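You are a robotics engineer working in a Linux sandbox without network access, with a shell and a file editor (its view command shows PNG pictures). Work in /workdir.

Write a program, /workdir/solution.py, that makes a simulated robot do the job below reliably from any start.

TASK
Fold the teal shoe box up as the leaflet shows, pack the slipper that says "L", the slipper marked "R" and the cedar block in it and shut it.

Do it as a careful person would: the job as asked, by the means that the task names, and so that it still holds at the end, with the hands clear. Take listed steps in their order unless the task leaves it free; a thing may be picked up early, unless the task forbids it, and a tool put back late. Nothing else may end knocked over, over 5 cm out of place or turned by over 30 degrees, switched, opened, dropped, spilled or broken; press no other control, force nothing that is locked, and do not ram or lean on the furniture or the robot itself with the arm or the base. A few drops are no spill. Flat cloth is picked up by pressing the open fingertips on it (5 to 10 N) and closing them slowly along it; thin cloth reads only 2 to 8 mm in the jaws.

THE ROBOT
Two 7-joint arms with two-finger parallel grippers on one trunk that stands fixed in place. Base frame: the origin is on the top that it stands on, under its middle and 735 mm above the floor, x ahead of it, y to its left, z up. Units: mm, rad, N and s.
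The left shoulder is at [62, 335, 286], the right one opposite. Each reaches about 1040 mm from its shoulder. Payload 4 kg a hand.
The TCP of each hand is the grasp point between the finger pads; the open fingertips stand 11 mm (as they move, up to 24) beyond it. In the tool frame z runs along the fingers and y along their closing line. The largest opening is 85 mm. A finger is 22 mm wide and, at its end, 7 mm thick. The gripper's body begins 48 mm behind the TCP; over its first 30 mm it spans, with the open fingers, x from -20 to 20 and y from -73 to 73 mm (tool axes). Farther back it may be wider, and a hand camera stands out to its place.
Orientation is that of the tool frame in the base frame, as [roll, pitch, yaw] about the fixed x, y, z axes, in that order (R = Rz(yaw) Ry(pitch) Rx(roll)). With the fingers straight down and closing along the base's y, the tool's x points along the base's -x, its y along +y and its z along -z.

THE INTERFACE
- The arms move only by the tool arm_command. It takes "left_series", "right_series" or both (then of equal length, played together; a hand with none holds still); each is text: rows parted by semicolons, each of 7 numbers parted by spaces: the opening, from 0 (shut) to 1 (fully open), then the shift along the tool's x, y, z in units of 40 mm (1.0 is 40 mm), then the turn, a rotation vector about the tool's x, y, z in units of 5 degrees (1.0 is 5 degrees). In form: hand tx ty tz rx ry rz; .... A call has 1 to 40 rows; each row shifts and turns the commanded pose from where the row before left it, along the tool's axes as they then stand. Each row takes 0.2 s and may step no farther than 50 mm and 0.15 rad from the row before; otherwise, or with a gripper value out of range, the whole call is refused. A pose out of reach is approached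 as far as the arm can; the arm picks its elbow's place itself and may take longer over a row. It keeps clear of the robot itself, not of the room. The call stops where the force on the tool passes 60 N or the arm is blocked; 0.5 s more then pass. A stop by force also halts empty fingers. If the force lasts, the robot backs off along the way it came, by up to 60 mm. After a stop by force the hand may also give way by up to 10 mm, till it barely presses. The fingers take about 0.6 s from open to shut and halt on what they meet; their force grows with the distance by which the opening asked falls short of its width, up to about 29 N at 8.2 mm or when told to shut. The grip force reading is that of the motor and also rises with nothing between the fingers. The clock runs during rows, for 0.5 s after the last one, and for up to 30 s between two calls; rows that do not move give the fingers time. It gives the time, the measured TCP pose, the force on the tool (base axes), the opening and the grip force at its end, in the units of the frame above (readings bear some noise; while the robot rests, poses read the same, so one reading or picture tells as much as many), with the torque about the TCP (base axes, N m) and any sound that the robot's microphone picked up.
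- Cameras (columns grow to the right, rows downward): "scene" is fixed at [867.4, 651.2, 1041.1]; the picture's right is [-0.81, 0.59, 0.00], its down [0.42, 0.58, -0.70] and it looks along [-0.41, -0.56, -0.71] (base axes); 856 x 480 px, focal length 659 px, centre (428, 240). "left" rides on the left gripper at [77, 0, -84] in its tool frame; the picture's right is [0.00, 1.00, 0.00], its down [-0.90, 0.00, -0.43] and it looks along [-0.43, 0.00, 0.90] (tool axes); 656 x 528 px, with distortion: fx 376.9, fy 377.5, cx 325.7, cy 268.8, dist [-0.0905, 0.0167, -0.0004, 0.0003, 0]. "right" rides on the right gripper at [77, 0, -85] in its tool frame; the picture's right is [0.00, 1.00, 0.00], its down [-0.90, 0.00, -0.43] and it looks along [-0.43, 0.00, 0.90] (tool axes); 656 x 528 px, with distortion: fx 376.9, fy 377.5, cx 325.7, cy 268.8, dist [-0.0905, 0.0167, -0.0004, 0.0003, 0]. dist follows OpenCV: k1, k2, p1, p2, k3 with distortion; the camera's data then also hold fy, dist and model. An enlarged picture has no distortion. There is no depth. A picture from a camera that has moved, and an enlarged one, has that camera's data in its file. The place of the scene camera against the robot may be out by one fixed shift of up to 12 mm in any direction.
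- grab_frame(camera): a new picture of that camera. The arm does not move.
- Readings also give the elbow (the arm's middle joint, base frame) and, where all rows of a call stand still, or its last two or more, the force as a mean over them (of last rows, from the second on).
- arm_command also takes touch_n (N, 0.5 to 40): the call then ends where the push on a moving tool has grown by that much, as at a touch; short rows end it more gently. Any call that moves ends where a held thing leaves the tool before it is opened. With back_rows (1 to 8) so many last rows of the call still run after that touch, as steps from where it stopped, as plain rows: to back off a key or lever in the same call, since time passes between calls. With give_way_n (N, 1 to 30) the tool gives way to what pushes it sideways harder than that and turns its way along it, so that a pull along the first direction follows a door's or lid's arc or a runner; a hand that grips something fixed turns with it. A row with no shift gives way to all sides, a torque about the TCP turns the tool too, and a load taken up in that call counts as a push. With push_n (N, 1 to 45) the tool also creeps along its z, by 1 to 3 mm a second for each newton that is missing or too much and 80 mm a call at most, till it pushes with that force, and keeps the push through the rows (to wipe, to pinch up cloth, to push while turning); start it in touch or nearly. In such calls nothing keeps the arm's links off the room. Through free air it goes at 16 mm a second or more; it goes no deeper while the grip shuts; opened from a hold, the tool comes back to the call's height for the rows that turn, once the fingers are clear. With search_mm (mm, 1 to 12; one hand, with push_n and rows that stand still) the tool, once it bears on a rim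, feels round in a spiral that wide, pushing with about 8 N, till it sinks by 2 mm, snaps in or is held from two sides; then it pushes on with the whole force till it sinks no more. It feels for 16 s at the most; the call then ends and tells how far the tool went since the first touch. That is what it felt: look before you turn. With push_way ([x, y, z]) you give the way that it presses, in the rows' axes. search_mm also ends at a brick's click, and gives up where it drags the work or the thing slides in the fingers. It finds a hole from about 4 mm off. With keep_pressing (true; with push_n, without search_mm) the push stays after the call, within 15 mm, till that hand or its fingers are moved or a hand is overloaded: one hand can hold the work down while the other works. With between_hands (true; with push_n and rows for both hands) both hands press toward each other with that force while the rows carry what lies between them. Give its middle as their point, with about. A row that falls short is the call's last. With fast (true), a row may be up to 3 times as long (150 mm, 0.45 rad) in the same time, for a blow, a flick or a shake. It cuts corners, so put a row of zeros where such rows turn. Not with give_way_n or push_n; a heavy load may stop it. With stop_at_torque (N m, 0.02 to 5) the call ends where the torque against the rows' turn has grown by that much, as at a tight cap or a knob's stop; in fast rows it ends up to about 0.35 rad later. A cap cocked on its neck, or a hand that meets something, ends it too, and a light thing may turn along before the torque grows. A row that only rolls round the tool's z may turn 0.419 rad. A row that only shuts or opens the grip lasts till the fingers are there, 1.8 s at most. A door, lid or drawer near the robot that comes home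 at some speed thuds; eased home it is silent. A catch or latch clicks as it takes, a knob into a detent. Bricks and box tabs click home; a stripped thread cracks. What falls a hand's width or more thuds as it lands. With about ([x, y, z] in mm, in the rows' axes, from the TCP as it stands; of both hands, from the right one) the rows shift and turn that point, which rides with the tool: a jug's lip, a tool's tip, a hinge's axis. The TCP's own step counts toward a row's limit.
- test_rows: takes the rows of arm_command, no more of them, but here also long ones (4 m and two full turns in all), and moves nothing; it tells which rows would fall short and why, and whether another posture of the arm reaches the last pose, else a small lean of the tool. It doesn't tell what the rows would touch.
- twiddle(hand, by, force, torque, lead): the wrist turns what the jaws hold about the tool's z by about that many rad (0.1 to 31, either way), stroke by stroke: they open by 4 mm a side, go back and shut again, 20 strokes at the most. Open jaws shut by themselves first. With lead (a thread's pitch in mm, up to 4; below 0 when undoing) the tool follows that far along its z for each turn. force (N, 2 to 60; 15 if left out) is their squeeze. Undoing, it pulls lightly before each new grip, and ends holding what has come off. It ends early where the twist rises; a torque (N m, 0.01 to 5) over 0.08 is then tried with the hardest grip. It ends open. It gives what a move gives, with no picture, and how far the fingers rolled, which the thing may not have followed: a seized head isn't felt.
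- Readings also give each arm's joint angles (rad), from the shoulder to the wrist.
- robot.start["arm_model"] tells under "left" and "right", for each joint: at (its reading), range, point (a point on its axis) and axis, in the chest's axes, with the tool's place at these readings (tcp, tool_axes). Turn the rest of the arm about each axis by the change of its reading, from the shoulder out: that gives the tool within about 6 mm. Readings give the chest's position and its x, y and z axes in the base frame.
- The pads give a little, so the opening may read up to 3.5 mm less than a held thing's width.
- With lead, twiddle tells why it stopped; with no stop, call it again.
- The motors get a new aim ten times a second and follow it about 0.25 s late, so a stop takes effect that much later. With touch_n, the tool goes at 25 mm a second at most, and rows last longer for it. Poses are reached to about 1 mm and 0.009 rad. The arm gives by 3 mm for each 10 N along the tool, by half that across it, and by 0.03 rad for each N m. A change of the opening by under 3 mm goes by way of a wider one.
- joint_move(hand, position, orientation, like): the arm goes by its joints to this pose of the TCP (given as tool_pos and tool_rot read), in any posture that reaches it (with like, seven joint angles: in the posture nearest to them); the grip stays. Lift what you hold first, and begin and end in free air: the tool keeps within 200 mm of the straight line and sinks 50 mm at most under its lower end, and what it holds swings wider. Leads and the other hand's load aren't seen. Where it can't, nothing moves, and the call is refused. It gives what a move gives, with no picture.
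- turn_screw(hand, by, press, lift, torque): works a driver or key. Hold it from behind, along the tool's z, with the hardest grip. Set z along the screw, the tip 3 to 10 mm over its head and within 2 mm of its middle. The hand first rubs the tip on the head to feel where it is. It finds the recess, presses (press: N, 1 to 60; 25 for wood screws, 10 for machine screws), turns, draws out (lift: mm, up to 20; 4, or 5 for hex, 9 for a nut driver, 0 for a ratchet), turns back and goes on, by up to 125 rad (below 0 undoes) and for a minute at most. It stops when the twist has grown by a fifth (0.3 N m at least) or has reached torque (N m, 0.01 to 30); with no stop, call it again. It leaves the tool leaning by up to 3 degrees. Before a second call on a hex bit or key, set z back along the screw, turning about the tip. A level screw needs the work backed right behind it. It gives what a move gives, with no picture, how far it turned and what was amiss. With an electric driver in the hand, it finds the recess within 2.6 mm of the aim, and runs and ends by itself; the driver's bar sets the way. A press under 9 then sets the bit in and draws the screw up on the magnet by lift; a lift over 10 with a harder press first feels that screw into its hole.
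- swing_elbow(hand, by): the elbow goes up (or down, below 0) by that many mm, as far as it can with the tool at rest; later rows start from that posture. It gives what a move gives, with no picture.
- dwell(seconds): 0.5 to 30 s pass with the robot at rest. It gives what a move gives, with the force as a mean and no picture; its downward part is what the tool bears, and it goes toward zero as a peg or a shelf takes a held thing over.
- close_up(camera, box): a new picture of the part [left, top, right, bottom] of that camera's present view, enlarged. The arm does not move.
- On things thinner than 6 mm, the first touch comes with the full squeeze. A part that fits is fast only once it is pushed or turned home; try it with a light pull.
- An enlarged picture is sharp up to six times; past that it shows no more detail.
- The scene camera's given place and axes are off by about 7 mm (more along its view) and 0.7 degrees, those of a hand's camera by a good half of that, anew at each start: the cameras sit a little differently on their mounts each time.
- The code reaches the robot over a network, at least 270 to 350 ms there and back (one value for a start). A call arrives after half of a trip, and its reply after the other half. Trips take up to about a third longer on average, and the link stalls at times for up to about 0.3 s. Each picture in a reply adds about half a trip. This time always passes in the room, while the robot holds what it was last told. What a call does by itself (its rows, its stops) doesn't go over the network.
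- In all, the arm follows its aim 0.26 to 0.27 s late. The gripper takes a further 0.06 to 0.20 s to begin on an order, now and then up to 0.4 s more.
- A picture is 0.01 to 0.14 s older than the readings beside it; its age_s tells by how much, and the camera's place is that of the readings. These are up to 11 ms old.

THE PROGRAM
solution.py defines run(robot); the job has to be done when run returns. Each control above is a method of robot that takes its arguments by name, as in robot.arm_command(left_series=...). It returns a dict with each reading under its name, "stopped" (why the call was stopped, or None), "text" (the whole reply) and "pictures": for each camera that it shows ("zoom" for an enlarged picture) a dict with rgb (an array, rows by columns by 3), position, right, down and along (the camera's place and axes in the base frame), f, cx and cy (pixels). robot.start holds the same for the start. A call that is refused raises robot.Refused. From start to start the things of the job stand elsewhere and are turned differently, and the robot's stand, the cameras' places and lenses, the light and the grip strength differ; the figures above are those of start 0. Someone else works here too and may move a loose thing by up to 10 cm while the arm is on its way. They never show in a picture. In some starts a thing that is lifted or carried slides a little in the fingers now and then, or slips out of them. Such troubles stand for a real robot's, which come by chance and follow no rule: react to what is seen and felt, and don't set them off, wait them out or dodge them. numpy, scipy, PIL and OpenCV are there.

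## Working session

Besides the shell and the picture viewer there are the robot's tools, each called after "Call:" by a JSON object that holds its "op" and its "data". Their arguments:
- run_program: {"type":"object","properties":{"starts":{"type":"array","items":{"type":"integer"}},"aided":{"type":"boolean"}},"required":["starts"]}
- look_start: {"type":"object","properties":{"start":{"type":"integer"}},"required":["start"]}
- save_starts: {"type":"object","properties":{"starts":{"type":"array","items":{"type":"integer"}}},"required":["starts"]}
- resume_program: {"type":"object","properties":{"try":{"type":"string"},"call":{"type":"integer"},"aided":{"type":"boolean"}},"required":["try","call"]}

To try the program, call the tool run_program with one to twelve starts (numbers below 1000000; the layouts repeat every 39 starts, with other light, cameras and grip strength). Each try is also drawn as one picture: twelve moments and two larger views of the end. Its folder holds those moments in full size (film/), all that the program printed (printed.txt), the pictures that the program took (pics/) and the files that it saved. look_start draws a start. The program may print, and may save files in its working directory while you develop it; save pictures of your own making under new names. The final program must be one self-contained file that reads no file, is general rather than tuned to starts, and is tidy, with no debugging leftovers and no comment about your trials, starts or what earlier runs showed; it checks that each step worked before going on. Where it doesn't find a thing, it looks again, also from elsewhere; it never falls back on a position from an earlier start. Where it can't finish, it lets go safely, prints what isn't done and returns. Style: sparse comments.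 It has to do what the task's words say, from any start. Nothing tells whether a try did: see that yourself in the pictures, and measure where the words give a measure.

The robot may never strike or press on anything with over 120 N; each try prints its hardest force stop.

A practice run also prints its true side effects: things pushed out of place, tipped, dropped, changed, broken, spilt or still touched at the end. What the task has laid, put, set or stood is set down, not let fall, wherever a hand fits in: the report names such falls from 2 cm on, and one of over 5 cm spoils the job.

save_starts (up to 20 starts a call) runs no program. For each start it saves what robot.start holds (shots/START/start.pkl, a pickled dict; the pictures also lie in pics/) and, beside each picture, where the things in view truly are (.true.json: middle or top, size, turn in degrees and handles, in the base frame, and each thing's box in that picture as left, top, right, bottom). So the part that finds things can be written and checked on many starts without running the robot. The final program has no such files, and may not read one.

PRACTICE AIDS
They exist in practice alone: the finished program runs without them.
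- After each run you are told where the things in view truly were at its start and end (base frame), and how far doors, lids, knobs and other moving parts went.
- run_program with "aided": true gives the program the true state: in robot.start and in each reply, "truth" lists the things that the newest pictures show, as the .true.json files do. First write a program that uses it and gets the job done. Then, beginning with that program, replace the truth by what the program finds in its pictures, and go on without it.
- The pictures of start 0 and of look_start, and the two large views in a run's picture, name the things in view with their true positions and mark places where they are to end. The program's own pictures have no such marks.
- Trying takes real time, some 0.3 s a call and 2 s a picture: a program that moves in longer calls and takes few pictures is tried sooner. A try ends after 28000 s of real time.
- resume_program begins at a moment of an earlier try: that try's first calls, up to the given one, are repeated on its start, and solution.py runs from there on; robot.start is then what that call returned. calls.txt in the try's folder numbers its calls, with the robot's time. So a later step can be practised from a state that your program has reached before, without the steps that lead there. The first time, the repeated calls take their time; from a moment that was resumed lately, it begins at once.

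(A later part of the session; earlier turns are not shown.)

```bash
cd /workdir && cat src/d_see.py src/e_plan.py
```

```text
# ---------------------------------------------------------------- seeing

SPHERE = np.array([unit(v) for v in itertools.product((-1, 0, 1), repeat=3) if any(v)])
BRIDGED = {'teal': 7, 'black': 13, 'cedar': 4}
MOUNT_ERROR = vec(5, 5, 5, 0.5, 0.5, 0.5)


def paint(shape, polygons):
    mask = np.zeros(shape, np.uint8)
    for polygon in polygons:
        cv2.fillPoly(mask, [np.int32(np.clip(polygon, -5000, 5000) * 8)], 1, shift=3)
    return mask


def disc(pixels):
    size = 2 * int(pixels / 2) + 1
    return cv2.getStructuringElement(cv2.MORPH_ELLIPSE, (size, size))


class View:
    """One picture: its camera, its colour masks, and the pixels that the robot leaves open."""

    def __init__(self, picture, error, blockers, target):
        self.error = error
        self.origin = vec(*picture['position'])
        self.axes = np.array([picture[axis] for axis in ('right', 'down', 'along')]).T
        self.focal = vec(picture['f'], picture.get('fy', picture['f']))
        self.centre = vec(picture['cx'], picture['cy']) - 0.5
        self.grain = np.linalg.norm(target - self.origin) / self.focal[0]
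        rgb = np.float32(picture['rgb'])
        if picture.get('dist') is not None:
            lens = np.vstack([np.c_[np.diag(self.focal), self.centre], EZ])
            rgb = cv2.undistort(rgb, lens, vec(*picture['dist']))
        rgb = cv2.GaussianBlur(rgb, (0, 0), 0.8) + 8
        few = rgb[::4, ::4].reshape(-1, 3)
        plain = few[few[:, 1] / few[:, 0] <= max(1.2, (few[:, 1] / few[:, 0]).min())]
        rgb /= np.median(plain[plain[:, 1] >= np.percentile(plain[:, 1], 60)], axis=0)
        self.light = rgb.max(2)
        green, blue = np.log(rgb[..., 1] / rgb[..., 0]), np.log(rgb[..., 2] / rgb[..., 0])
        masks = {'teal': (green > 0.22) & (blue < green + 0.35),
                 'black': (self.light < 0.42) & (np.abs(green) < 0.22),
                 'cedar': (green < -0.22) & (blue > 2.3 * green)}
        self.masks = {colour: self.bridge(np.uint8(mask), colour) for colour, mask in masks.items()}
        hulls = [cv2.convexHull(np.float32(self.pixels(cloud)))[:, 0] for cloud in blockers
                 if ((cloud - self.origin) @ self.axes[:, 2]).max() > 10]
        self.open = 1 - paint(self.light.shape, hulls)
        self.fields = {}

    def bridge(self, mask, colour):
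        return cv2.morphologyEx(mask, cv2.MORPH_CLOSE, disc(BRIDGED[colour] / self.grain))

    def pixels(self, points):
        local = ((points - self.origin) @ self.axes - self.error[:3])
        local = local + np.cross(local, np.radians(self.error[3:]))
        return local[..., :2] / np.maximum(local[..., 2:], 5) * self.focal + self.centre

    def sample(self, image, points, outside=0.0):
        return map_coordinates(image, np.moveaxis(self.pixels(points), -1, 0)[::-1], float, order=1, cval=outside)

    def draw(self, faces):
        corners = self.pixels(np.vstack(faces))
        return paint(self.light.shape, np.split(corners, np.cumsum([len(face) for face in faces[:-1]])))

    def evidence(self, colour):
        return (2 * np.float32(self.masks[colour]) - 1) * self.open

    def support(self, colour, faces):
        """The area (mm²) of the faces that shows their colour, less the area that shows another."""
        seen = self.draw(faces) & self.open
        return (2 * cv2.countNonZero(seen & self.masks[colour]) - cv2.countNonZero(seen)) * self.grain ** 2

    def rim(self, colour, faces, weights, owners):
        """Of the points along the edges, those on the visible silhouette, each with its step to the visible side."""
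        points = weights @ np.vstack(faces)
        normals = np.array([unit(np.cross(face, np.roll(face, -1, 0)).sum(0)) for face in faces])[owners]
        rays = self.origin - points
        facing = (normals * rays).sum(1) / np.linalg.norm(rays, axis=1)
        inner = cv2.erode(self.bridge(self.draw(faces), colour), disc(5))
        keep = (self.sample(self.open & (1 - inner), points) > 0.99) & (np.abs(facing) > 0.12)
        return weights[keep], (normals * np.sign(facing)[:, None] * CARD / 2)[keep]

    def offsets(self, colour, points):
        """How far (mm) each point lies outside the patches of that colour."""
        if colour not in self.fields:
            mask = self.masks[colour]
            field = cv2.distanceTransform(1 - mask, cv2.DIST_L2, 5) - cv2.distanceTransform(mask, cv2.DIST_L2, 5)
            self.fields[colour] = cv2.GaussianBlur(np.clip(field - 0.5 * np.sign(field), -999, 999), (0, 0), 1)
        at = self.pixels(points).T[::-1]
        return map_coordinates(self.fields[colour], at, float, order=1, mode='nearest') * self.grain


def support(views, colour, faces):
    return sum(view.support(colour, faces) for view in views)


def fit(views, colour, model, guess, spread, reaches=(8, 4, 2)):
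    """Adjusts the model's values till its silhouette lies on the colour's edges; also gives the share that does."""
    weights, owners = edge_weights(model(guess), 7)
    change = np.zeros(len(guess))

    def offsets(change):
        corners = np.vstack(model(guess + spread * change))
        return np.concatenate([view.offsets(colour, picks @ corners + steps) for view, (picks, steps) in zip(views, rims)])

    def misfit(change, reach):
        off = offsets(change)
        return np.r_[0.3 * off / np.hypot(1, off / reach), change]

    for reach in reaches:
        faces = model(guess + spread * change)
        rims = [view.rim(colour, faces, weights, owners) for view in views]
        change = least_squares(misfit, change, args=(reach,), max_nfev=12, ftol=1e-3).x
    off = offsets(change)
    return guess + spread * change, (np.abs(off) < 3).sum() / max(len(off), 15)


def spot(views, shape, count, grid, middle=(300, 0), size=(450, 900)):
    """Rough places of flat things of that shape, found in the views as laid onto the table."""
    xs, ys = (np.arange(m - s, m + s, grid) for m, s in zip(middle, size))
    table = np.stack(np.broadcast_arrays(xs[None], ys[:, None], np.vstack(shape.faces)[:, 2].mean()), -1)
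    votes = sum(view.sample(view.evidence(shape.colour), table) for view in views)
    ground = np.float32(votes / np.maximum(1, sum(view.sample(view.open, table) for view in views)))
    half = int((np.linalg.norm(np.vstack(shape.faces), axis=1).max() + 20) / grid)
    ground = np.pad(ground, half)
    angles, scores = np.arange(-180, 180, 6), []
    for angle in angles:
        inside = paint((2 * half + 1,) * 2, [face[:, :2] / grid + half for face in Place(0, 0, angle)(shape.faces)])
        around = cv2.dilate(inside, disc(32 / grid)) - inside
        template = np.float32(inside / inside.sum() - around / around.sum()) / 2
        scores.append(cv2.matchTemplate(ground, template, cv2.TM_CCORR))
    best, which, found = np.max(scores, 0), np.argmax(scores, 0), []
    for _ in range(count):
        row, column = np.unravel_index(best.argmax(), best.shape)
        found.append((best[row, column], Place(xs[column], ys[row], angles[which[row, column]])))
        cv2.circle(best, (int(column), int(row)), int(55 / grid), -1, -1)
    return found


class Eyes:
    """Takes views, with each camera's mount error as far as it is known."""

    def __init__(self, rig):
        self.rig = rig
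        self.errors = {camera: np.zeros(6) for camera in HANDS + ('scene',)}

    def blockers(self, camera):
        balls, clouds = [FIXTURES], []
        for hand, pose in self.rig.pose.items():
            arm = self.rig.balls(hand)
            balls += [arm[:len(LINK_RADII)] if hand == camera else arm, [(arm[0] + [*self.rig.arm[hand].shoulder, 60]) / 2]]
            gap, tip = pose.gap / 2, tip_length(pose.gap)
            sections = (14, (gap - 3, gap + 15), tip + 2), (23, (gap - 3, gap + 34), tip - 42), (24, (0, 80), -55)
            finger = np.array([(x * s, y, z) for s in SIDES for x, ys, z in sections for y in ys])
            clouds += [pose.p + (finger * vec(1, s, 1)) @ pose.R.T for s in SIDES]
        return clouds + [ball[:3] + (ball[3] + 14) * SPHERE for ball in np.vstack(balls)]

    def view(self, camera, target):
        picture = self.rig.robot.grab_frame(camera=camera)['pictures'][camera]
        return View(picture, self.errors[camera], self.blockers(camera), target)

    def calibrate(self, views, place):
        """Finds the hand cameras' mount errors together with the place of the flat blank."""
        def model(values):
            for hand, error in zip(HANDS, values[3:].reshape(2, 6)):
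                self.errors[hand][:] = error
            return Place(*values[:3])(BLANK.faces)

        guess = np.r_[place.c[:2], place.angle, np.zeros(12)]
        values, share = fit(views, 'teal', model, guess, np.r_[30, 30, 10, MOUNT_ERROR, MOUNT_ERROR], (30, 15, 6, 3, 2))
        return Place(*values[:3]), share


# ---------------------------------------------------------------- planning

Choice = namedtuple('Choice', 'hand key strokes posture merit balls')
Way = namedtuple('Way', 'poses by_rows room balls')
GOOD, FAIR = 0.2, 0.12


class Role(dict):
    """What one hand has to do: lists of strokes, any of which would serve, the preferred ones first."""

    def __init__(self, ways=(), hands=HANDS):
        super().__init__(ways)
        self.hands = hands

    @cached_property
    def sketches(self):
        return {key: sketch(sum(strokes, [])) for key, strokes in self.items()}


class Planner:
    """Shares out roles between the hands and brings the hands to where their roles begin."""

    def __init__(self, rig):
        self.rig = rig
        self.span = (0, 0)
        self.widen(COLUMNS, 105)
        for hand in HANDS:
            self.widen(rig.balls(hand), 60)

    def widen(self, points, margin):
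        """The arms keep within the width of the room that is known to be free."""
        self.span = min(self.span[0], points[:, 1].min() - margin), max(self.span[1], points[:, 1].max() + margin)

    def room(self, balls, obstacles):
        return min(clearance(balls, obstacles), (balls[..., 1] - balls[..., 3]).min() - self.span[0],
                   self.span[1] - (balls[..., 1] + balls[..., 3]).max())

    def options(self, hand, role, place, obstacles):
        arm = self.rig.arm[hand]
        paths = {key: place(poses) for key, poses in role.sketches.items()}
        ranked = [(rank, key) for rank, key in enumerate(role) if hand in role.hands and arm.in_reach(paths[key])]
        if not ranked:
            return []
        found = []
        for (rank, key), posture, slack, balls in zip(ranked, *arm.postures([paths[key] for _, key in ranked])):
            merit = min(slack, self.room(balls[:, :BULKY], obstacles) / 80, 1.5 * GOOD)
            merit -= 0.05 * rank / len(role) + 0.004 * np.abs(posture - self.rig.joints[hand]).max()
            found.append(Choice(hand, key, role[key], posture, merit, balls))
        return sorted(found, key=lambda choice: -choice.merit)

    def cast(self, variants, place, obstacles=FIXTURES, hands=HANDS):
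        """The best merit among the variants (of one role or two), with a choice for each role."""
        best = (-9, None)
        for roles, hand in itertools.product(variants, hands):
            firsts = self.options(hand, roles[0], place, obstacles)
            if not firsts or firsts[0].merit < best[0]:
                continue
            if len(roles) == 1:
                best = (firsts[0].merit, firsts[:1])
                continue
            for a, b in itertools.product(firsts, self.options(other(hand), roles[1], place, obstacles)):
                bonus = 0.05 * (a.merit + b.merit - 0.5)
                if min(a.merit, b.merit) + bonus > best[0]:
                    merit = min(a.merit, b.merit, (clearance(a.balls, b.balls) - 6) / 80) + bonus
                    best = max(best, (merit, [a, b]), key=lambda found: found[0])
        return best

    def route(self, hand, a, b, posture, bulge):
        """A way between two poses on which the wrist winds as it must to end in that posture."""
        q = self.rig.joints[hand]
        n = int(max(np.abs(posture - q).max() / 0.4, np.linalg.norm(b.p - a.p) / 130, np.linalg.norm(bulge) / 40)) + 1
        t = np.arange(1, n)[:, None] / n
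        tools = self.rig.arm[hand].forward(q + (posture - q) * t)[1]
        return [a] + [Pose(p, R, b.gap) for p, R in zip(a.p + (b.p - a.p) * t + bulge * sin(180 * t), tools)] + [b]

    def way(self, choice, place, obstacles, partner):
        """The lowest clear way to the choice's first pose, by rows if these leave the arm fit for its strokes."""
        hand, path = choice.hand, place(sketch(sum(choice.strokes, [])))
        arm, here, start = self.rig.arm[hand], self.rig.aim[hand], self.rig.joints[hand]
        around = np.vstack([obstacles, self.rig.balls(other(hand))])
        enough = min(20, self.room(self.rig.balls(hand), around), self.room(choice.balls[0], obstacles)) - 3
        ways, outward = [], EY * np.sign(arm.shoulder[1])
        for height, bulge in ((0, 0 * EX), (240, 0 * EX), (330, 0 * EX), (240, 110 * EX), (240, 90 * outward), (330, 180 * EX)):
            up, over = above(here, height), above(path[0], height)
            poses = self.route(hand, up, over, choice.posture, bulge) + path[:1]
            (slack,), (balls,), q = arm.follow(start[None], [densify([here] + poses, 45, 0.3)])
            (later,), (working,), _ = arm.follow(q, [path])
            merit = min(later, self.room(working[:, :BULKY], np.vstack([FIXTURES, partner])) / 80)
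            if slack > 0 and merit > min(FAIR, choice.merit - 0.05):
                ways.append(Way(poses, True, self.room(balls, around) - enough, balls))
                if ways[-1].room >= 0:
                    return ways[-1]
        for height in (330, 240):
            up, over = above(here, height), above(path[0], height)
            ends = arm.inverse(np.array([start, choice.posture]), np.array([up.p, over.p]), np.array([up.R, over.R]), 8)[0]
            balls = arm.balls(np.vstack([np.linspace(*ends, 14), choice.posture]))
            ways.append(Way([up, over, path[0]], False, min(0, self.room(balls, around) - enough) - 8, balls))
        return max(ways, key=lambda way: way.room)

    def travel(self, choice, way):
        rig, hand = self.rig, choice.hand
        up, over, there = way.poses[0], way.poses[-2], way.poses[-1]
        if way.by_rows:
            rig.move(hand, *way.poses, step=48, swing=0.148)
        else:
            rig.move(hand, up, step=48)
            if rig.jump(hand, over, choice.posture) or rig.jump(hand, there, choice.posture):
                rig.move(hand, there, step=48)

    def arrive(self, choice, pose):
        rig, hand = self.rig, choice.hand
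        near = steps_between(rig.pose[hand], pose, 6, 0.05) == 1
        if (not near or hand in rig.unsure) and not rig.jump(hand, pose, rig.joints[hand] if near else choice.posture) and not near:
            raise Failed(f'the {hand} hand cannot get to its place')
        if abs(rig.pose[hand].gap - pose.gap) > 3:
            rig.grip(pose.gap, hand)

    def park(self, hand, obstacles, needed):
        """Takes the hand out of the room that the other arm needs."""
        y, gap = self.rig.arm[hand].shoulder[1], self.rig.aim[hand].gap
        role = Role({(x, dy, camera): [[tip_at(vec(x, y + np.sign(y) * dy, 340), attitude(camera), gap)]]
                     for x, dy in ((400, 150), (400, 0), (330, 0), (300, 250), (200, 300), (580, 0)) for camera in (0, 90, -90)})
        avoid = np.vstack([obstacles, needed.reshape(-1, 4) + (0, 0, 0, 30)])
        self.enter(self.cast([[role]], WORLD, avoid, [hand])[1], WORLD, obstacles, busy=True)

    def enter(self, choices, place, obstacles, busy=False):
        """Brings the hands to their first poses; a hand that is not busy makes way if need be."""
        def way(choice):
            partner = [c.balls.reshape(-1, 4) for c in choices if c is not choice] or [FIXTURES]
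            return self.way(choice, place, obstacles, self.rig.balls(other(choice.hand)) if busy else partner[0])

        if not choices:
            raise Failed('it is out of reach')
        idle = other(choices[0].hand)
        if len(choices) == 1 and not busy and clearance(choices[0].balls, self.rig.balls(idle)) < 50:
            self.park(idle, obstacles, choices[0].balls)
        ways = {choice.hand: way(choice) for choice in choices}
        if (len(ways) == 2 and all(w.by_rows and w.room >= 0 for w in ways.values())
                and clearance(*(w.balls for w in ways.values())) > 15):
            self.rig.play({hand: densify([self.rig.aim[hand]] + w.poses, 47, 0.145)[1:] for hand, w in ways.items()}, 48, 0.148)
        else:
            first, *rest = sorted(choices, key=lambda choice: -ways[choice.hand].room)
            if not busy and clearance(ways[first.hand].balls[1:], self.rig.balls(other(first.hand))) < 15:
                self.park(other(first.hand), obstacles, ways[first.hand].balls)
            for choice in [first] + rest:
                self.travel(choice, way(choice))
        for choice in choices:
            self.arrive(choice, place(choice.strokes[0][0]))
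```

```bash
cd /workdir && cat src/f_bench.py src/h_main.py
```

```text
# ---------------------------------------------------------------- the bench

THINGS = {'slipper L': SLIPPER, 'slipper R': SLIPPER, 'cedar block': BLOCK}
BOARD = 8.0


def looks(target, distance, bearings, leans):
    """Poses that put the target in the open part of the hand's picture."""
    sight = vec(77, 0, -85) + distance * vec(-sin(18), 0, cos(18))
    attitudes = {(side, lean): attitude(side, lean, side) for side in bearings for lean in leans}
    return Role({key: [[Pose(target - R @ sight, R, STROKE)]] for key, R in attitudes.items()})


def front_pinches(ys, low=34, gap=50):
    poses = {(y, camera): tip_at(vec(HALF_DEPTH, y, low), attitude(camera), gap) for y in ys for camera in (90, -90)}
    return Role({key: [[raised(pose, 150)], [pose]] for key, pose in poses.items()})


def oblong(x0, x1, y):
    return at_height(mirrored([(x1, y), (x0, y)]), 0)


class Bench:
    """What is known of the box, the things and the table, and the moves that all steps share."""

    def __init__(self, robot):
        self.rig = Rig(robot)
        self.eyes, self.planner = Eyes(self.rig), Planner(self.rig)
        self.box, self.angles, self.fixed, self.views = None, {}, set(), []
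        self.things, self.packed, self.board, self.edge = {}, [], None, None

    def faces(self, angles=(), place=None):
        return (place or self.box)(outlines({**self.angles, **dict(angles)}))

    def fix(self, angles):
        self.angles.update(angles)
        self.fixed.update(angles)

    def card(self):
        return scatter(outlines(self.angles))

    def obstacles(self):
        points = [scatter(place(THINGS[name].faces)) for name, place in self.things.items()]
        points += [self.box(self.card())] if self.box else []
        return np.vstack([FIXTURES] + [np.c_[p, np.full(len(p), 8)] for p in points])

    def off_board(self, points):
        place, half = self.board
        return (np.abs(place.local(np.array(points))[:, :2]) - half).max(1).min()

    # Moving

    def enter(self, variants, place, hands=HANDS, busy=False, clear=False):
        obstacles = self.obstacles() if clear else FIXTURES
        if busy:
            obstacles = np.vstack([obstacles, self.rig.balls(other(hands[0]))])
        merit, choices = self.planner.cast(variants, place, obstacles, hands)
        self.planner.enter(choices if merit > -0.1 else None, place, self.obstacles(), busy)
        return choices

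    def stage(self, variants):
        """Brings the hands over the box and makes sure that it still stands where it did."""
        for _ in range(3):
            choices, before = self.enter(variants, self.box), self.box
            if self.in_place([choice.hand for choice in choices]):
                return choices
            self.inspect()
            if self.box.apart(before) < 8:
                break
        return self.enter(variants, self.box)

    def do(self, choices, stroke, step=30, swing=0.13):
        stopped = self.rig.play({choice.hand: self.box(choice.strokes[stroke]) for choice in choices}, step, swing)
        if stopped:
            raise Failed(stopped)

    def lower(self, choices, stroke=1, above_all=HEIGHT + 15):
        """Runs a stroke that ends among things, feeling its way for the last part."""
        rig = self.rig
        paths = {c.hand: densify([rig.aim[c.hand]] + self.box(c.strokes[stroke]), 12, 0.1) for c in choices}
        free = min(sum(tip_of(pose)[2] > above_all for pose in path[:-1]) for path in paths.values())
        if free > 1:
            rig.play({hand: path[:free][::-3][::-1] for hand, path in paths.items()})
        if rig.play({hand: path[free:] for hand, path in paths.items()}, touch_n=8):
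            raise Failed('a hand met something on its way down')

    def pinch(self, *hands):
        if self.rig.grip(0, *hands) < 1.2:
            raise Failed('the fingers missed the card')

    def release(self, hand, gap=45, height=150):
        self.rig.grip(gap, hand)
        self.rig.move(hand, raised(self.rig.aim[hand], height))

    def withdraw(self):
        """Sets down what the hands hold, lets go and takes them out of the work."""
        rig = self.rig
        for hand in HANDS:
            if rig.aim[hand].gap == 0 and rig.pose[hand].gap > 15:
                rig.move(hand, raised(rig.aim[hand], 4), touch_n=3, carrying=True)
            if rig.pose[hand].gap > 1:
                rig.grip(min(STROKE, rig.pose[hand].gap + 20), hand)
            out = drawn_back(rig.aim[hand], 50 if rig.tip(hand)[2] < 250 else 0)
            rig.move(hand, out, above(out, 170), step=20)

    def shift(self, places):
        """Slides the box through these places, by its front wall."""
        choice, = self.stage([[self.hauling(places)]])
        path = [place(moved(choice.strokes[1][0], gap=0)) for place in places]
        self.lower([choice])
        self.pinch(choice.hand)
        self.rig.move(choice.hand, *path, step=20, swing=0.08, carrying=True)
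        self.box = places[-1]
        self.release(choice.hand, 36)
        self.inspect()

    def hauling(self, places):
        role = front_pinches((35, -35), *((52, 36) if self.packed else (34, 50)))
        return Role({key: strokes + [[self.box.local(place(strokes[1][0])) for place in places]]
                     for key, strokes in role.items()})

    def feels_table(self, x):
        card = self.box(self.card())
        bare = [vec(x, y, 0) for y in sorted(range(-600, 600, 50), key=abs)]
        bare = [point for point in bare if min(cdist([point[:2]], card[:, :2]).min(), self.off_board([point])) > 45]
        role = Role({(point[1], camera): [[tip_at(point + EZ * z, attitude(camera))] for z in (120, 15, -5)]
                     for point in bare for camera in (90, -90)})
        if self.planner.cast([[role]], WORLD)[0] < 0:
            return False
        choice, = self.enter([[role]], WORLD)
        over, near, below = sum(choice.strokes, [])
        self.rig.move(choice.hand, near)
        touched = self.rig.move(choice.hand, below, touch_n=5) or self.rig.force[choice.hand][2] > 5
        self.rig.move(choice.hand, over)
        return bool(touched)

    def feel_edge(self):
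        """Feels how far ahead the table reaches, as far as that matters."""
        sure = int(self.box.c[0]) + 27
        x = next(filter(self.feels_table, range(440, sure, -26)), sure)
        for stride in (13, 6) * (x < 400):
            x += stride * self.feels_table(x + stride)
        self.edge = x - 7

    # Looking

    def look(self, hands, target, distance, bearings=range(0, 360, 45)):
        choice, = self.enter([[looks(target, distance, bearings, (0, 15, 30))]], WORLD, hands, clear=True)
        return self.eyes.view(choice.hand, target)

    def roam(self, hints):
        """Views from above: of the hinted points first, then of the whole table."""
        for target in [*hints, *(vec(280, y, 0) for y in (300, -300, 0, 550))]:
            try:
                yield self.look(HANDS, target, 420)
            except Failed:
                continue

    def find_blank(self):
        first = [self.eyes.view(camera, vec(300, self.rig.pose[camera].p[1], 0)) for camera in HANDS]
        first.append(self.eyes.view('scene', vec(300, 0, 0)))
        for view in itertools.chain([None], self.roam([])):
            first += [view] if view else []
            (score, place), = spot(first, BLANK, 1, 8)
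            if score > 0.3:
                break
        else:
            raise Failed('the blank is not to be seen')
        self.planner.widen(place.c[None], 450)
        views, middle = [], np.maximum(place(vec(-50, 0, 0)), (240, -np.inf, 0))
        for hand in HANDS:
            side = bearing(middle - self.rig.arm[hand].shoulder)
            for way in (-90, 90):
                views.append(self.look([hand], middle, 470, [side + way * k for k in (1, 0.7, 1.3, 0.4, 1.6)]))
        self.box, share = self.eyes.calibrate(views, spot(views, BLANK, 1, 8)[0][1])
        if share < 0.6:
            raise Failed('the blank does not look as the leaflet shows it')
        return first + views

    def sightings(self, view, shape, middle=(300, 0), size=(450, 900)):
        """The places of all things of that shape that are plain to see in the view."""
        found = []
        for score, rough in spot([view], shape, 3, 3, middle, size):
            if score > 0.5:
                z = BOARD if self.board is None or self.off_board([rough.c]) < 0 else 0
                values, share = fit([view], shape.colour, lambda v, z=z: Place(*v, z)(shape.faces),
                                    vec(*rough.c[:2], rough.angle), vec(10, 10, 10))
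                if share > 0.55:
                    found.append(Place(*values, z))
        return found

    def find_things(self, glimpses=()):
        """Finds the things that are not packed yet; of two slippers, the L has the lesser letter."""
        glimpses = glimpses or [self.eyes.view('scene', self.box.c)]
        rough = sorted((hit for view in glimpses for shape in (SLIPPER, BLOCK) for hit in spot([view], shape, 1, 5)),
                       key=lambda hit: -hit[0])
        hints = []
        for point in [place.c for place in self.things.values()] + [place.c for score, place in rough if score > 0.5]:
            hints += [point] * all(np.linalg.norm(point - hint) > 120 for hint in hints)
        wanted, found = [name for name in THINGS if name not in self.packed], {}
        for view in self.roam(hints):
            for shape in (SLIPPER, BLOCK):
                for place in self.sightings(view, shape):
                    letter = place(np.array([(x, y, 5) for x in range(-68, -40) for y in range(-10, 11)]))
                    known = found.setdefault(shape.colour, [])
                    if not self.holds(place) and all(np.linalg.norm(place.c - seen.c) > 30 for _, seen in known):
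                        known.append((np.mean(view.sample(view.light, letter) > 0.6), place))
            names = {colour: [name for name in wanted if THINGS[name].colour == colour] for colour in ('black', 'cedar')}
            if all(len(found.get(colour, [])) >= len(names[colour]) for colour in names):
                self.things = {name: place for colour in found
                               for name, (_, place) in zip(names[colour], sorted(found[colour], key=lambda hit: hit[0]))}
                return
        raise Failed('not all things to be packed are to be seen')

    def holds(self, place):
        x, y, _ = np.abs(self.box.local(place.c))
        return self.angles.get('back', 0) > 80 and x < HALF_DEPTH and y < HALF_WIDTH

    def survey(self):
        self.find_things(self.find_blank())
        points = np.vstack([scatter(place(THINGS[name].faces)) for name, place in self.things.items()])
        middle, size, angle = cv2.minAreaRect(np.float32(points[:, :2]))
        self.board = Place(*middle, angle), 0.62 * vec(*size)
        self.planner.widen(points, 115)

    def refined(self, views, place):
        names = [name for name in self.angles if name not in self.fixed]

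        def model(values):
            return self.faces(zip(names, values[3:]), Place(*values[:3]))

        guess = vec(*place.c[:2], place.angle, *(self.angles[name] for name in names))
        values, share = fit(views, 'teal', model, guess, vec(8, 8, 3, *[4] * len(names)))
        return Place(*values[:3]), dict(zip(names, values[3:])), share

    def in_place(self, cameras):
        place, _, share = self.refined([self.eyes.view(camera, self.box.c) for camera in cameras], self.box)
        return share > 0.5 and place.apart(self.box) < 12

    def contents(self, colour):
        """The area (mm²) of that colour seen within the box's rim at the last inspection."""
        rim = [self.box(oblong(-68, 68, 98) + HEIGHT * EZ)]
        return np.mean([(view.draw(rim) & view.open & view.masks[colour]).sum() * view.grain ** 2 for view in self.views])

    def sought(self, views):
        """The place near the known one where the box best covers what shows its colour."""
        def worth(values):
            return support(views, 'teal', Place(*values)(faces))

        faces, found = outlines(self.angles), []
        for twist in (0, -35, 35):
            values = vec(*self.box.c[:2], self.box.angle + twist)
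            for size in (40, 40, 40, 20, 20, 10, 10, 5, 5):
                values = max((values + size * vec(x, y, a / 3) for x, y, a in itertools.product((0, -1, 1), repeat=3)), key=worth)
            found.append(values)
        return Place(*max(found, key=worth))

    def inspect(self, doubts=()):
        """Looks at the box from both sides; of each doubt's sets of crease angles (the expected one first) it takes the likeliest."""
        tall = self.angles.get('back', 0) > 60
        target, leans = (vec(-40, 0, 110), (25, 15, 5)) if tall else (vec(0, 0, 20), (12, 4))
        for attempt in range(3):
            bearings = ((65, 80, 50, 35, 100) if tall else (105, 90, 120, 45, 20))[attempt:]
            self.enter([[looks(target, 435, [s * b for b in bearings], leans) for s in SIDES]], self.box, clear=True)
            views = [self.eyes.view(hand, self.box(target)) for hand in HANDS]
            for lost in (False, True):
                place = self.sought(views + [self.eyes.view('scene', self.box.c)]) if lost else self.box
                for options in list(doubts) * 2:
                    worth = [support(views, 'teal', self.faces(option, place)) for option in options]
                    self.angles.update(options[0 if worth[0] > max(worth) - 150 else np.argmax(worth)])
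                place, angles, share = self.refined(views, place)
                if share > 0.7 - 0.1 * attempt:
                    self.box, self.views = place, views
                    self.angles.update(angles)
                    return
        raise Failed('the box does not look as it should')


# ---------------------------------------------------------------- the job

def places_for(bench, step):
    """Places with room for the step, well spread, the handiest first."""
    def remoteness(values):
        x, y, angle = values
        return np.linalg.norm(vec(x - 345, y / 3, 2 * angle)) + 3 * max(0, x + 50 - bench.edge)

    card, given = bench.card(), []
    grid = sorted(itertools.product(range(285, 406, 10), range(-330, 200, 15), range(-30, 31, 5)), key=remoteness)
    for margin, values in itertools.product((10, 3, -8), grid):
        place = Place(*values)
        if all(place.apart(earlier) > 24 for earlier in given) and step.room(place, card) >= margin:
            given.append(place)
            yield place


def make_room(bench, steps):
    """Slides the box, if need be, to a place that suits the first of the steps and as many after it as may be."""
    now, card = steps[0].merit(bench.box), bench.card()
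    if now >= FAIR:
        return
    best, way = (now + 0.03, 0), None
    for place in itertools.islice(places_for(bench, steps[0]), 60):
        score = (min(steps[0].merit(place), GOOD), 0)
        if score[0] == GOOD:
            score = (GOOD, len(list(itertools.takewhile(lambda step: step.merit(place) >= FAIR + 0.03, steps[1:]))))
        if score > best:
            vias = (place, Place(*place.c[:2], bench.box.angle), Place(*bench.box.c[:2], place.angle))
            ways = [[a.toward(b, t) for a, b in ((bench.box, via), (via, place)) if a is not b for t in (0.25, 0.5, 0.75, 1)]
                    for via in vias]
            ways.sort(key=lambda way: -min(15, *(bench.off_board(stop(card[card[:, 2] < 45])) for stop in way)))
            if bench.planner.cast([[bench.hauling(ways[0])]], bench.box)[0] > 0:
                best, way = score, ways[0]
        if best == (GOOD, len(steps) - 1):
            break
    if way:
        bench.shift(way)


def carry_out(bench, steps, movable=True):
    for k, step in enumerate(steps):
        while not step.done():
            if step.tried == step.tries:
                raise Failed(step.name)
            try:
                if movable:
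                    make_room(bench, steps[k:])
                step.act()
            except Failed as trouble:
                print(f'{step.name}: {trouble}')
                bench.withdraw()
            step.tried += 1
            step.review()


def run(robot):
    bench, toes = Bench(robot), []
    front = [FrontWall(bench)]
    tray = [BackEars(bench), *(FrontEar(bench, s) for s in SIDES), InnerWalls(bench),
            *(OuterWall(bench, s) for s in SIDES), Walls(bench)]
    lid = [*(Pack(bench, name, toes) for name in THINGS), Flap(bench), Shut(bench)]
    try:
        bench.survey()
        carry_out(bench, front, movable=False)
        bench.feel_edge()
        carry_out(bench, tray)
        bench.fix({'back': 86, **rolled(*SIDES)})
        bench.inspect()
        carry_out(bench, lid)
        print('The box is folded, packed and shut.')
    except (Failed, robot.Refused) as trouble:
        bench.withdraw()
        left = dict.fromkeys(step.name for step in front + tray + lid if not step.done())
        print(f'Stopped at: {trouble}. Not done: {", ".join(left)}.')
```

```bash
cd /workdir && sed -n 1,420p src/g_steps.py
```

```text
# ---------------------------------------------------------------- the steps

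FLAT_GROUND = scatter([oblong(-150, 150, 205), oblong(-85, 85, 275), oblong(-20, 20, 295), oblong(-365, -150, 165)])
CREASED_GROUND = scatter([oblong(-80, 80, 186), oblong(-20, 20, 208), oblong(-365, -80, 165)])
GENTLY = 7.5
BACK_CREASE, HINGE = vec(-HALF_DEPTH, 0, CARD / 2), vec(-80, 0, 74.3)


def face(point, out, flip=0, lean=0):
    """Shut fingers that stand beyond the point, at the bearing out, and touch it with their flat side."""
    return tip_at(point + turn(EZ, out) @ EX * 11 + EZ * 6.5 * abs(sin(lean)), attitude(out + flip, lean, 0))


def edge_arc(crease, length, angles, lap, bite=3):
    """Where fingers go that follow a panel's edge, biting into it and reaching below it by lap."""
    return [(crease + (length - bite) * cos(a) + 1.5 * sin(a), length * sin(a) - lap) for a in angles]


def back_arc(crease, radius, angles):
    """Where fingers go that push on a panel's outer side."""
    return [(crease + radius * cos(a) + 1.5 * sin(a), 1.5 + radius * sin(a) - 1.5 * cos(a)) for a in angles]


def lid_axes(rise):
    """Along the lid and out of its inner side, when it has risen so far from lying behind the box."""
    return vec(-cos(rise), 0, sin(rise)), vec(sin(rise), 0, cos(rise))


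def holding_down(x, y):
    poses = {(camera, lean): tip_at(vec(x, y + np.sign(y) * abs(lean), 9 + 11 * abs(sin(lean))), attitude(camera, lean, camera))
             for lean in (0, 15, -15, 28, -28) for camera in range(0, 360, 45 if lean else 90)}
    return Role({key: [[raised(pose, 150)], [pose]] for key, pose in poses.items()})


def either(name, angles):
    return [{name: angle} for angle in angles]


def rolled(*sides):
    return {(name, s): 90 for name in ('outer', 'top', 'inner', 'front ear', 'back ear') for s in sides}


def side_doubts(s, outers, bends, reversed_too=False):
    """The bend of a side wall's double crease gathers in one of its two lines."""
    return [{('outer', s): outer, ('top', s): top, ('inner', s): bend - top}
            for outer in outers for bend in bends for top in (0.9 * bend, 0.1 * bend, -35)[:2 + reversed_too]]


class Step:
    """A part of the job. Its phases list the roles it needs, ground is the room it takes, rests must be over the table."""
    name, rests, ground, tries = '', oblong(30, 30, 0), FLAT_GROUND, 4

    def __init__(self, bench, side=0):
        self.bench, self.rig, self.side, self.tried = bench, bench.rig, side, 0

    def angle(self, name):
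        return self.bench.angles.get(name, 0)

    def room(self, place, card):
        bench, ground = self.bench, place(self.ground)
        solid = place(np.vstack([self.ground[self.ground[:, 0] > -140], card[card[:, 2] > 20]]))
        return min(bench.edge - place(self.rests)[:, 0].max(), bench.off_board(ground),
                   clearance(np.c_[solid, np.full(len(solid), 10)], FIXTURES),
                   ground[:, 1].min() - bench.planner.span[0], bench.planner.span[1] - ground[:, 1].max())

    def merit(self, place):
        room = self.room(place, self.bench.card())
        merit = 1 if room >= 0 else room / 100
        for variants in self.needs(place):
            if merit > -0.2:
                merit = min(merit, self.bench.planner.cast(variants, place)[0])
        return merit

    def needs(self, place):
        return self.phases

    def doubts(self):
        return []

    def review(self):
        self.bench.inspect(self.doubts())


class FrontWall(Step):
    name = 'front wall'

    @cached_property
    def phases(self):
        def prying(s):
            def at(y, points, flip):
                return [face(vec(x, s * y, z), 0, flip) for x, z in points]

            return Role({flip: [
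                at(-30, [(154, 150)], flip), at(-30, [(154, 6)], flip), at(-30, [(156, 38), (156, 6)], flip),
                at(-30, edge_arc(74, 73, (62, 72, 82, 65), 13, 0) + [(132, 45)], flip)
                + at(45, [(136, 40)] + edge_arc(74, 73, (45, 60, 75), 13, 0) + back_arc(74, 60, (90, 110, 130)), flip),
                at(45, back_arc(74, 52, (145, 155, 165, 172)), flip),
                at(45, back_arc(74, 52, (150, 120, 95, 70)) + [(100, 150)], flip)] for flip in (0, 180)})

        return [[[prying(s), holding_down(-30, -62 * s)] for s in SIDES]]

    def act(self):
        bench, rig = self.bench, self.rig
        worker, holder = bench.stage(self.phases[0])
        bench.lower([worker, holder], above_all=45)
        rig.push(holder.hand, -EZ, 30, keep=True)
        if self.angle('front') < 13:
            self.pry(worker.hand, 0, 40, 0.5 if self.tried % 2 else 2.5, 12)
            bench.do([worker], 2, 12)
        self.pry(worker.hand, np.clip(self.angle('front'), 15, 52), 56, 13, 5)
        bench.do([worker], 3, 7)
        bench.do([worker], 4, 4)
        rig.move(worker.hand, moved(rig.aim[worker.hand], -EZ * np.clip(rig.tip(worker.hand)[2] - 11.5, 0, 10)), step=2)
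        bench.do([worker], 5, 20)
        rig.move(holder.hand, raised(rig.aim[holder.hand], 150))

    def pry(self, hand, start, end, lap, newtons):
        """Presses against the wall's edge and lifts it by friction."""
        def edge(angle):
            return HEIGHT * (out * (cos(angle) - 1) + EZ * sin(angle))

        rig, out = self.rig, self.bench.box.R[:, 0]
        rig.move(hand, raised(moved(rig.aim[hand], edge(start)), edge(start)[2] - lap), step=4)
        rig.push(hand, -out, newtons)
        rig.push(hand, -out, newtons, [moved(rig.aim[hand], edge(a) - edge(start)) for a in np.arange(start, end, 1.5)])

    def doubts(self):
        return [either('front', range(0, 100, 8))] + [either(('front ear', s), range(-60, 20, 10)) for s in SIDES]

    def done(self):
        return self.angle('front') > 87 - 2 * self.tried


class Paired(Step):
    """A step for both sides at once, whose forces cancel; for one side alone the other hand holds the box."""

    @cached_property
    def phases(self):
        return [[[self.role(s) for s in SIDES]]]

    def act(self):
        bench = self.bench
        left = [s for s in SIDES if not self.side_done(s)]
        choices = bench.stage(self.phases[0] if left[1:] else [[self.role(left[0]), front_pinches([-35 * left[0]], 14)]])
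        workers, holders = choices[:len(left)], choices[len(left):]
        for holder in holders:
            bench.lower([holder])
            bench.pinch(holder.hand)
        bench.lower(workers, above_all=45)
        for stroke, step in enumerate(self.speeds, 2):
            bench.do(workers, stroke, step)
        for holder in holders:
            bench.release(holder.hand)

    def done(self):
        return all(self.side_done(s) for s in SIDES)


class BackEars(Paired):
    name, speeds = 'back ears', (3, 15, 5, 7, 25)

    def role(self, s):
        strokes = [[(184, 150)], [(184, 5)],
                   [(184, -2), (171, -2)] + edge_arc(101, 70, (8, 16, 24, 32, 38), 1.5, 0), [(179, 30), (179, 1)],
                   [(171, 1)] + edge_arc(102, 70, (18, 26, 34, 42), 11, 0),
                   back_arc(105, 46, (68, 90, 115, 135, 150, 165, 172)), back_arc(105, 46, (150, 120, 85)) + [(125, 150)]]
        return Role({lean: [[face(vec(-104, s * y, z), 90 * s, 0, lean) for y, z in stroke] for stroke in strokes]
                     for lean in (0, 12, 22)})

    def doubts(self):
        return [either(('back ear', s), range(88, -1, -11)) for s in SIDES]

    def side_done(self, s):
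        return self.angle(('back ear', s)) > 70


class FrontEar(Step):
    name = 'front ears'

    @cached_property
    def phases(self):
        s = self.side

        def on(camera, angles, z=28):
            return [tip_at(vec(HALF_DEPTH, EAR_CREASE * s, z) + 45 * vec(-sin(a), s * cos(a), 0)
                           + vec(cos(a), s * sin(a), 0) * (1.5 + 12 * (abs(cos(a)) + abs(sin(a)))), attitude(camera))
                    for a in angles]

        sweeping = Role({camera: [on(camera, [-80], 150), on(camera, [-80]), on(camera, (-55, -30, 0, 30, 60, 90, 120, 145, 168)),
                                  on(camera, (145, 115, 80)) + on(camera, [80], 150)] for camera in (90 * s, 0, 180)})
        return [[[sweeping, front_pinches([-70 * s], 11)]]]

    def act(self):
        bench = self.bench
        worker, holder = bench.stage(self.phases[0])
        bench.lower([worker, holder])
        bench.pinch(holder.hand)
        if bench.edge - self.rig.tip(holder.hand)[0] > 15:
            self.rig.push(holder.hand, -EZ, 20, keep=True)
        bench.do([worker], 2, 10)
        bench.do([worker], 3, 20)
        bench.release(holder.hand, 50)

    def doubts(self):
        return [either(('front ear', self.side), (87, 60, 45, 30, 15, 0, -20, -40))]

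    def done(self):
        return self.angle(('front ear', self.side)) > 72


class InnerWalls(Paired):
    name, rests, speeds = 'inner side walls', oblong(20, 20, 280), (4, 3, 15, 6, 10, 20)

    def role(self, s):
        rising = [(HALF_WIDTH + 76.5 * cos(outer) + 75.5 * cos(outer + bend), 76.5 * sin(outer) + 75.5 * sin(outer + bend) - 9.5)
                  for outer, bend in ((0, 25), (8, 33), (13, 42), (14, 55), (12, 70), (5, 85))]
        strokes = [[(270, 150)], [(270, 5)], [(269, -2), (257, -2)], edge_arc(186, 74, range(0, 43, 7), 1.5),
                   [(257, 36), (265, 15), (265, 2)], [(256, 2)] + rising,
                   edge_arc(184, 54, (110, 130, 145, 160, 172), 0), [(140, 30), (165, 55), (200, 60), (200, 150)]]
        return Role({flip: [[face(vec(0, s * y, z), 90 * s, flip) for y, z in stroke] for stroke in strokes] for flip in (0, 180)})

    def doubts(self):
        return [side_doubts(s, [0], range(90, -1, -10)) for s in SIDES]

    def side_done(self, s):
        return self.angle(('top', s)) + self.angle(('inner', s)) > 72


class OuterWall(Step):
    """Bends an outer side wall up just so far that a finger fits under it."""
    name, ground, bent = 'outer side walls', CREASED_GROUND, False

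    @cached_property
    def phases(self):
        s = self.side

        def strokes(camera):
            def at(a, gap=0):
                R = attitude(camera, -a / 4, 90 * s)
                return Pose(vec(0, s * (HALF_WIDTH + 74.5 * cos(a)), 1.5 + HEIGHT * sin(a)) - R[:, 2] * 66, R, gap)

            return [[raised(at(0, 60), 160)], [at(0, 60)], [at(a) for a in range(0, 45, 11)], [at(30), at(16)],
                    [raised(at(16, 60), 160)]]

        return [[[Role({camera: strokes(camera) for camera in (0, 180)}), holding_down(-10, -25 * s)]]]

    def act(self):
        bench, rig = self.bench, self.rig
        worker, holder = bench.stage(self.phases[0])
        bench.lower([worker, holder])
        rig.push(holder.hand, -EZ, 20, keep=True)
        bench.pinch(worker.hand)
        bench.do([worker], 2, 6)
        bench.pinch(worker.hand)
        self.bent, bench.angles['outer', self.side] = True, 15
        bench.do([worker], 3, 10)
        rig.grip(60, worker.hand)
        bench.do([worker], 4)
        bench.do([holder], 0)

    def doubts(self):
        return [side_doubts(self.side, [15] if self.bent else [0, 8], (80, 90, 68))]

    def done(self):
        return self.bent


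def on_side(s, y, z, tilt, gap, lean=15):
    """A hand astride a side wall, placed by the tip of its outer finger."""
    R = attitude(0, tilt, 90 * s) @ turn(EY, -lean)
    return tip_at(vec(0, s * y, z), R, gap, (0, np.sign(R[1, 1] * s) * gap / 2, 0))


class Walls(Step):
    """Raises the back wall by its ears, then rolls each side wall over the ears till its tabs click home."""
    name, rests, ground = 'back and side walls', oblong(-18, -18, 60), CREASED_GROUND

    @staticmethod
    def swing(s, start, end, lean):
        R = attitude(0, lean, 0)
        grasp = Pose(BACK_CREASE + turn(EY, start) @ vec(-42, EAR_CREASE * s, 48) - 10 * R[:, 2], R, 40)
        return [[raised(grasp, 190)], [grasp], [swung(moved(grasp, gap=0), BACK_CREASE, a) for a in np.linspace(0, end - start, 6)]]

    def raising(self):
        start = self.angle('back')
        if start > 35:
            s = min(SIDES, key=lambda s: self.angle(('outer', s)))
            return [[Role({lean: self.swing(s, start, 92, start + lean) for lean in (-70, -77, -62)}, [hand_at(s)])]]
        return [[Role({(a, b): self.swing(s, start, 35, a) + self.swing(s, 65, 91, b)
                       for b in (-5, -12, 3) for a in (-10, -20, 0)}, [hand_at(s)]),
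                 Role({lean: self.swing(-s, 32, 66, lean) for lean in (-10, -20, -2)})] for s in SIDES]

    @staticmethod
    def rolling(s, start=0):
        def strokes(ahead):
            def at(y, z, tilt, gap, lean=ahead):
                return on_side(s, y, z, tilt, gap, lean)

            arc = [(108 + 65 * cos(a) + 2 * sin(a), 65 * sin(a) - 4 + a / 18 + ahead / 8, 41) for a in np.linspace(max(20, start), 90, 8)]
            y, z, _ = arc[0]
            return [[at(y + 56, 140, 30, 85)], [at(y + 52, z + 51, 33, 85), at(y + 22, z - 13, 40, 85)],
                    [at(y + 5, z - 13, 40, 85)] + [at(*values, 85) for values in arc],
                    [at(110, 66, 40, 77), at(110, 64, 38, 70), at(110, 62, 36, 62), at(110, 62, 35, 56)]
                    + [at(110, 54, 25, 54), at(110, 45, 12, 52), at(110, 36, 0, 50, 12), at(115, 23, -8, 48, 15)],
                    [at(115 - 5 * t, 23 - 6 * t, 8 * t - 8, 48 - 42 * t, 15) for t in np.linspace(0, 1, 13)] + [at(105, 16, 0, 0, 15)] * 3]

        return Role({ahead: strokes(ahead) for ahead in (0, 10, 18)}, [hand_at(s)])

    @cached_property
    def phases(self):
        return [self.raising(), [[self.rolling(1)]], [[self.rolling(-1)]]]

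    def room(self, place, card):
        """The lid must not lie under the robot's feet, which would hold it down."""
        return min(super().room(place, card), cdist(place(card)[:, :2], FEET).min() - FOOT_RADIUS + 6)

    def loose(self):
        return [s for s in SIDES if ('outer', s) not in self.bench.fixed]

    def standing(self):
        return [s for s in SIDES if self.angle(('outer', s)) > 80 and self.angle(('top', s)) + self.angle(('inner', s)) > 165]

    def act(self):
        bench, rig, standing = self.bench, self.rig, self.standing()
        if standing:
            sides = [s for s in standing if s in self.loose()] or standing
            s = sides[self.tried % len(sides)]
            holder, = bench.stage([[Role({0: [[on_side(s, 123, z, 0, 36)] for z in (160, 24)]}, [hand_at(s)])]])
            bench.lower([holder])
        else:
            s = -self.raise_back()
            self.roll(s)
        self.seat(s, 4 if standing[1:] else 2)
        if not standing[1:]:
            rig.push(hand_at(s), -EZ, 15, keep=True)
            if not standing:
                self.leave_ear(hand_at(-s))
            self.roll(-s)
            self.seat(-s, rig.clicks + 2)
        rig.grip(40, *HANDS)
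        rig.play({hand: [above(rig.aim[hand], 170)] for hand in HANDS})

    def raise_back(self):
        """The hands take turns on the ears; returns the side on which the wall is left held up."""
        bench, rig = self.bench, self.rig
        a, *rest = bench.stage(self.raising())
        for k, (choice, stroke) in enumerate([(a, 0), (rest[0], 0), (a, 3)] if rest else [(a, 0)]):
            if stroke:
                bench.do([choice], stroke, 45)
            bench.lower([choice], stroke + 1, HEIGHT + 35)
            bench.pinch(choice.hand)
            if k:
                self.leave_ear(other(choice.hand))
            bench.do([choice], stroke + 2, 30, 0.06)
        rig.push(a.hand, -EZ, 15, keep=True)
        bench.angles['back'] = 88
        return SIDES[HANDS.index(a.hand)]

    def leave_ear(self, hand):
        self.rig.grip(35, hand)
        out = moved(drawn_back(self.rig.aim[hand], 65), 30 * EZ)
        self.rig.move(hand, out, above(out, 170))

    def roll(self, s):
        bench, rig, hand = self.bench, self.rig, hand_at(s)
        choice, = bench.enter([[self.rolling(s, self.angle(('outer', s)))]], bench.box, [hand], busy=True)
        bench.lower([choice])
        for stroke, step in enumerate((6, 5, 3), 2):
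            bench.do([choice], stroke, step, 0.07)
        if not 7 < rig.pose[hand].gap < 24:
            raise Failed('the side wall did not fold over the ears')
        bench.angles.update(rolled(s))

    def seat(self, s, clicks):
        """Bears on the wall with the palm while the fingers guide its tabs over their slots."""
        def at(z, gap):
            return self.bench.box(on_side(s, 105 + gap / 2, z, 0, gap))

        rig, hand = self.rig, hand_at(s)
        for low in (-5, 3, -7):
            rig.move(hand, *[at(18, 14)] * 2, *[at(16, 9)] * 3, step=3)
            rig.move(hand, *[at(low, 9)] * 2, step=2)
            for gap in (12.5, 9, 5, 14, 18):
                if rig.clicks < clicks:
                    rig.move(hand, *[at(low, gap)] * 3)
            if rig.clicks >= clicks:
                self.bench.fix(rolled(s))
                break
        rig.move(hand, at(-6, GENTLY), at(12, GENTLY), step=4)

    def doubts(self):
        sides = [[rolled(s)] + side_doubts(s, range(10, 85, 10), range(60, 140, 15), True) for s in self.loose()]
        return [either('back', range(85, 0, -6))] + lid_doubts(range(-12, 13, 6)) + sides

    def done(self):
        return len(self.standing()) == 2 and self.angle('back') > 75 and (self.rig.clicks >= 4 or self.tried > 2)


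def side_pinches(s):
    return Role({(x, camera): [[tip_at(vec(x, 105 * s, z), attitude(camera), 36)] for z in (160, 54)]
                 for x in (20, 45) for camera in (0, 180)}, [hand_at(s)])


def lid_doubts(lids=range(-75, 30, 6)):
    return [[{'lid': lid, 'flap': flap} for lid in lids for flap in (0, 30, 60)], either('flap', range(-10, 75, 7)),
            *(either(('wing', s), (0, -15, 15, 30, 45, 60)) for s in SIDES)]


class Pack(Step):
    """Lays a thing in the box: the slippers head to toe, the block on the heel of the first."""
    rests, ground, tries = oblong(42, 42, 0), scatter([oblong(-100, 100, 165)]), 6
    ROWS = {'slipper L': (-31, 10, 18), 'slipper R': (25, 10, -14), 'cedar block': (-24, 11, 12)}

    def __init__(self, bench, name, toes):
        super().__init__(bench)
        self.name, self.shape, self.toes = name, THINGS[name], toes
        self.before, self.heading = np.inf, 1
        self.hold, self.width, self.area = (vec(32, 0, 6), 61, 3000) if self.shape is SLIPPER else (vec(0, 0, 4), 30, 700)

    def spots(self):
```

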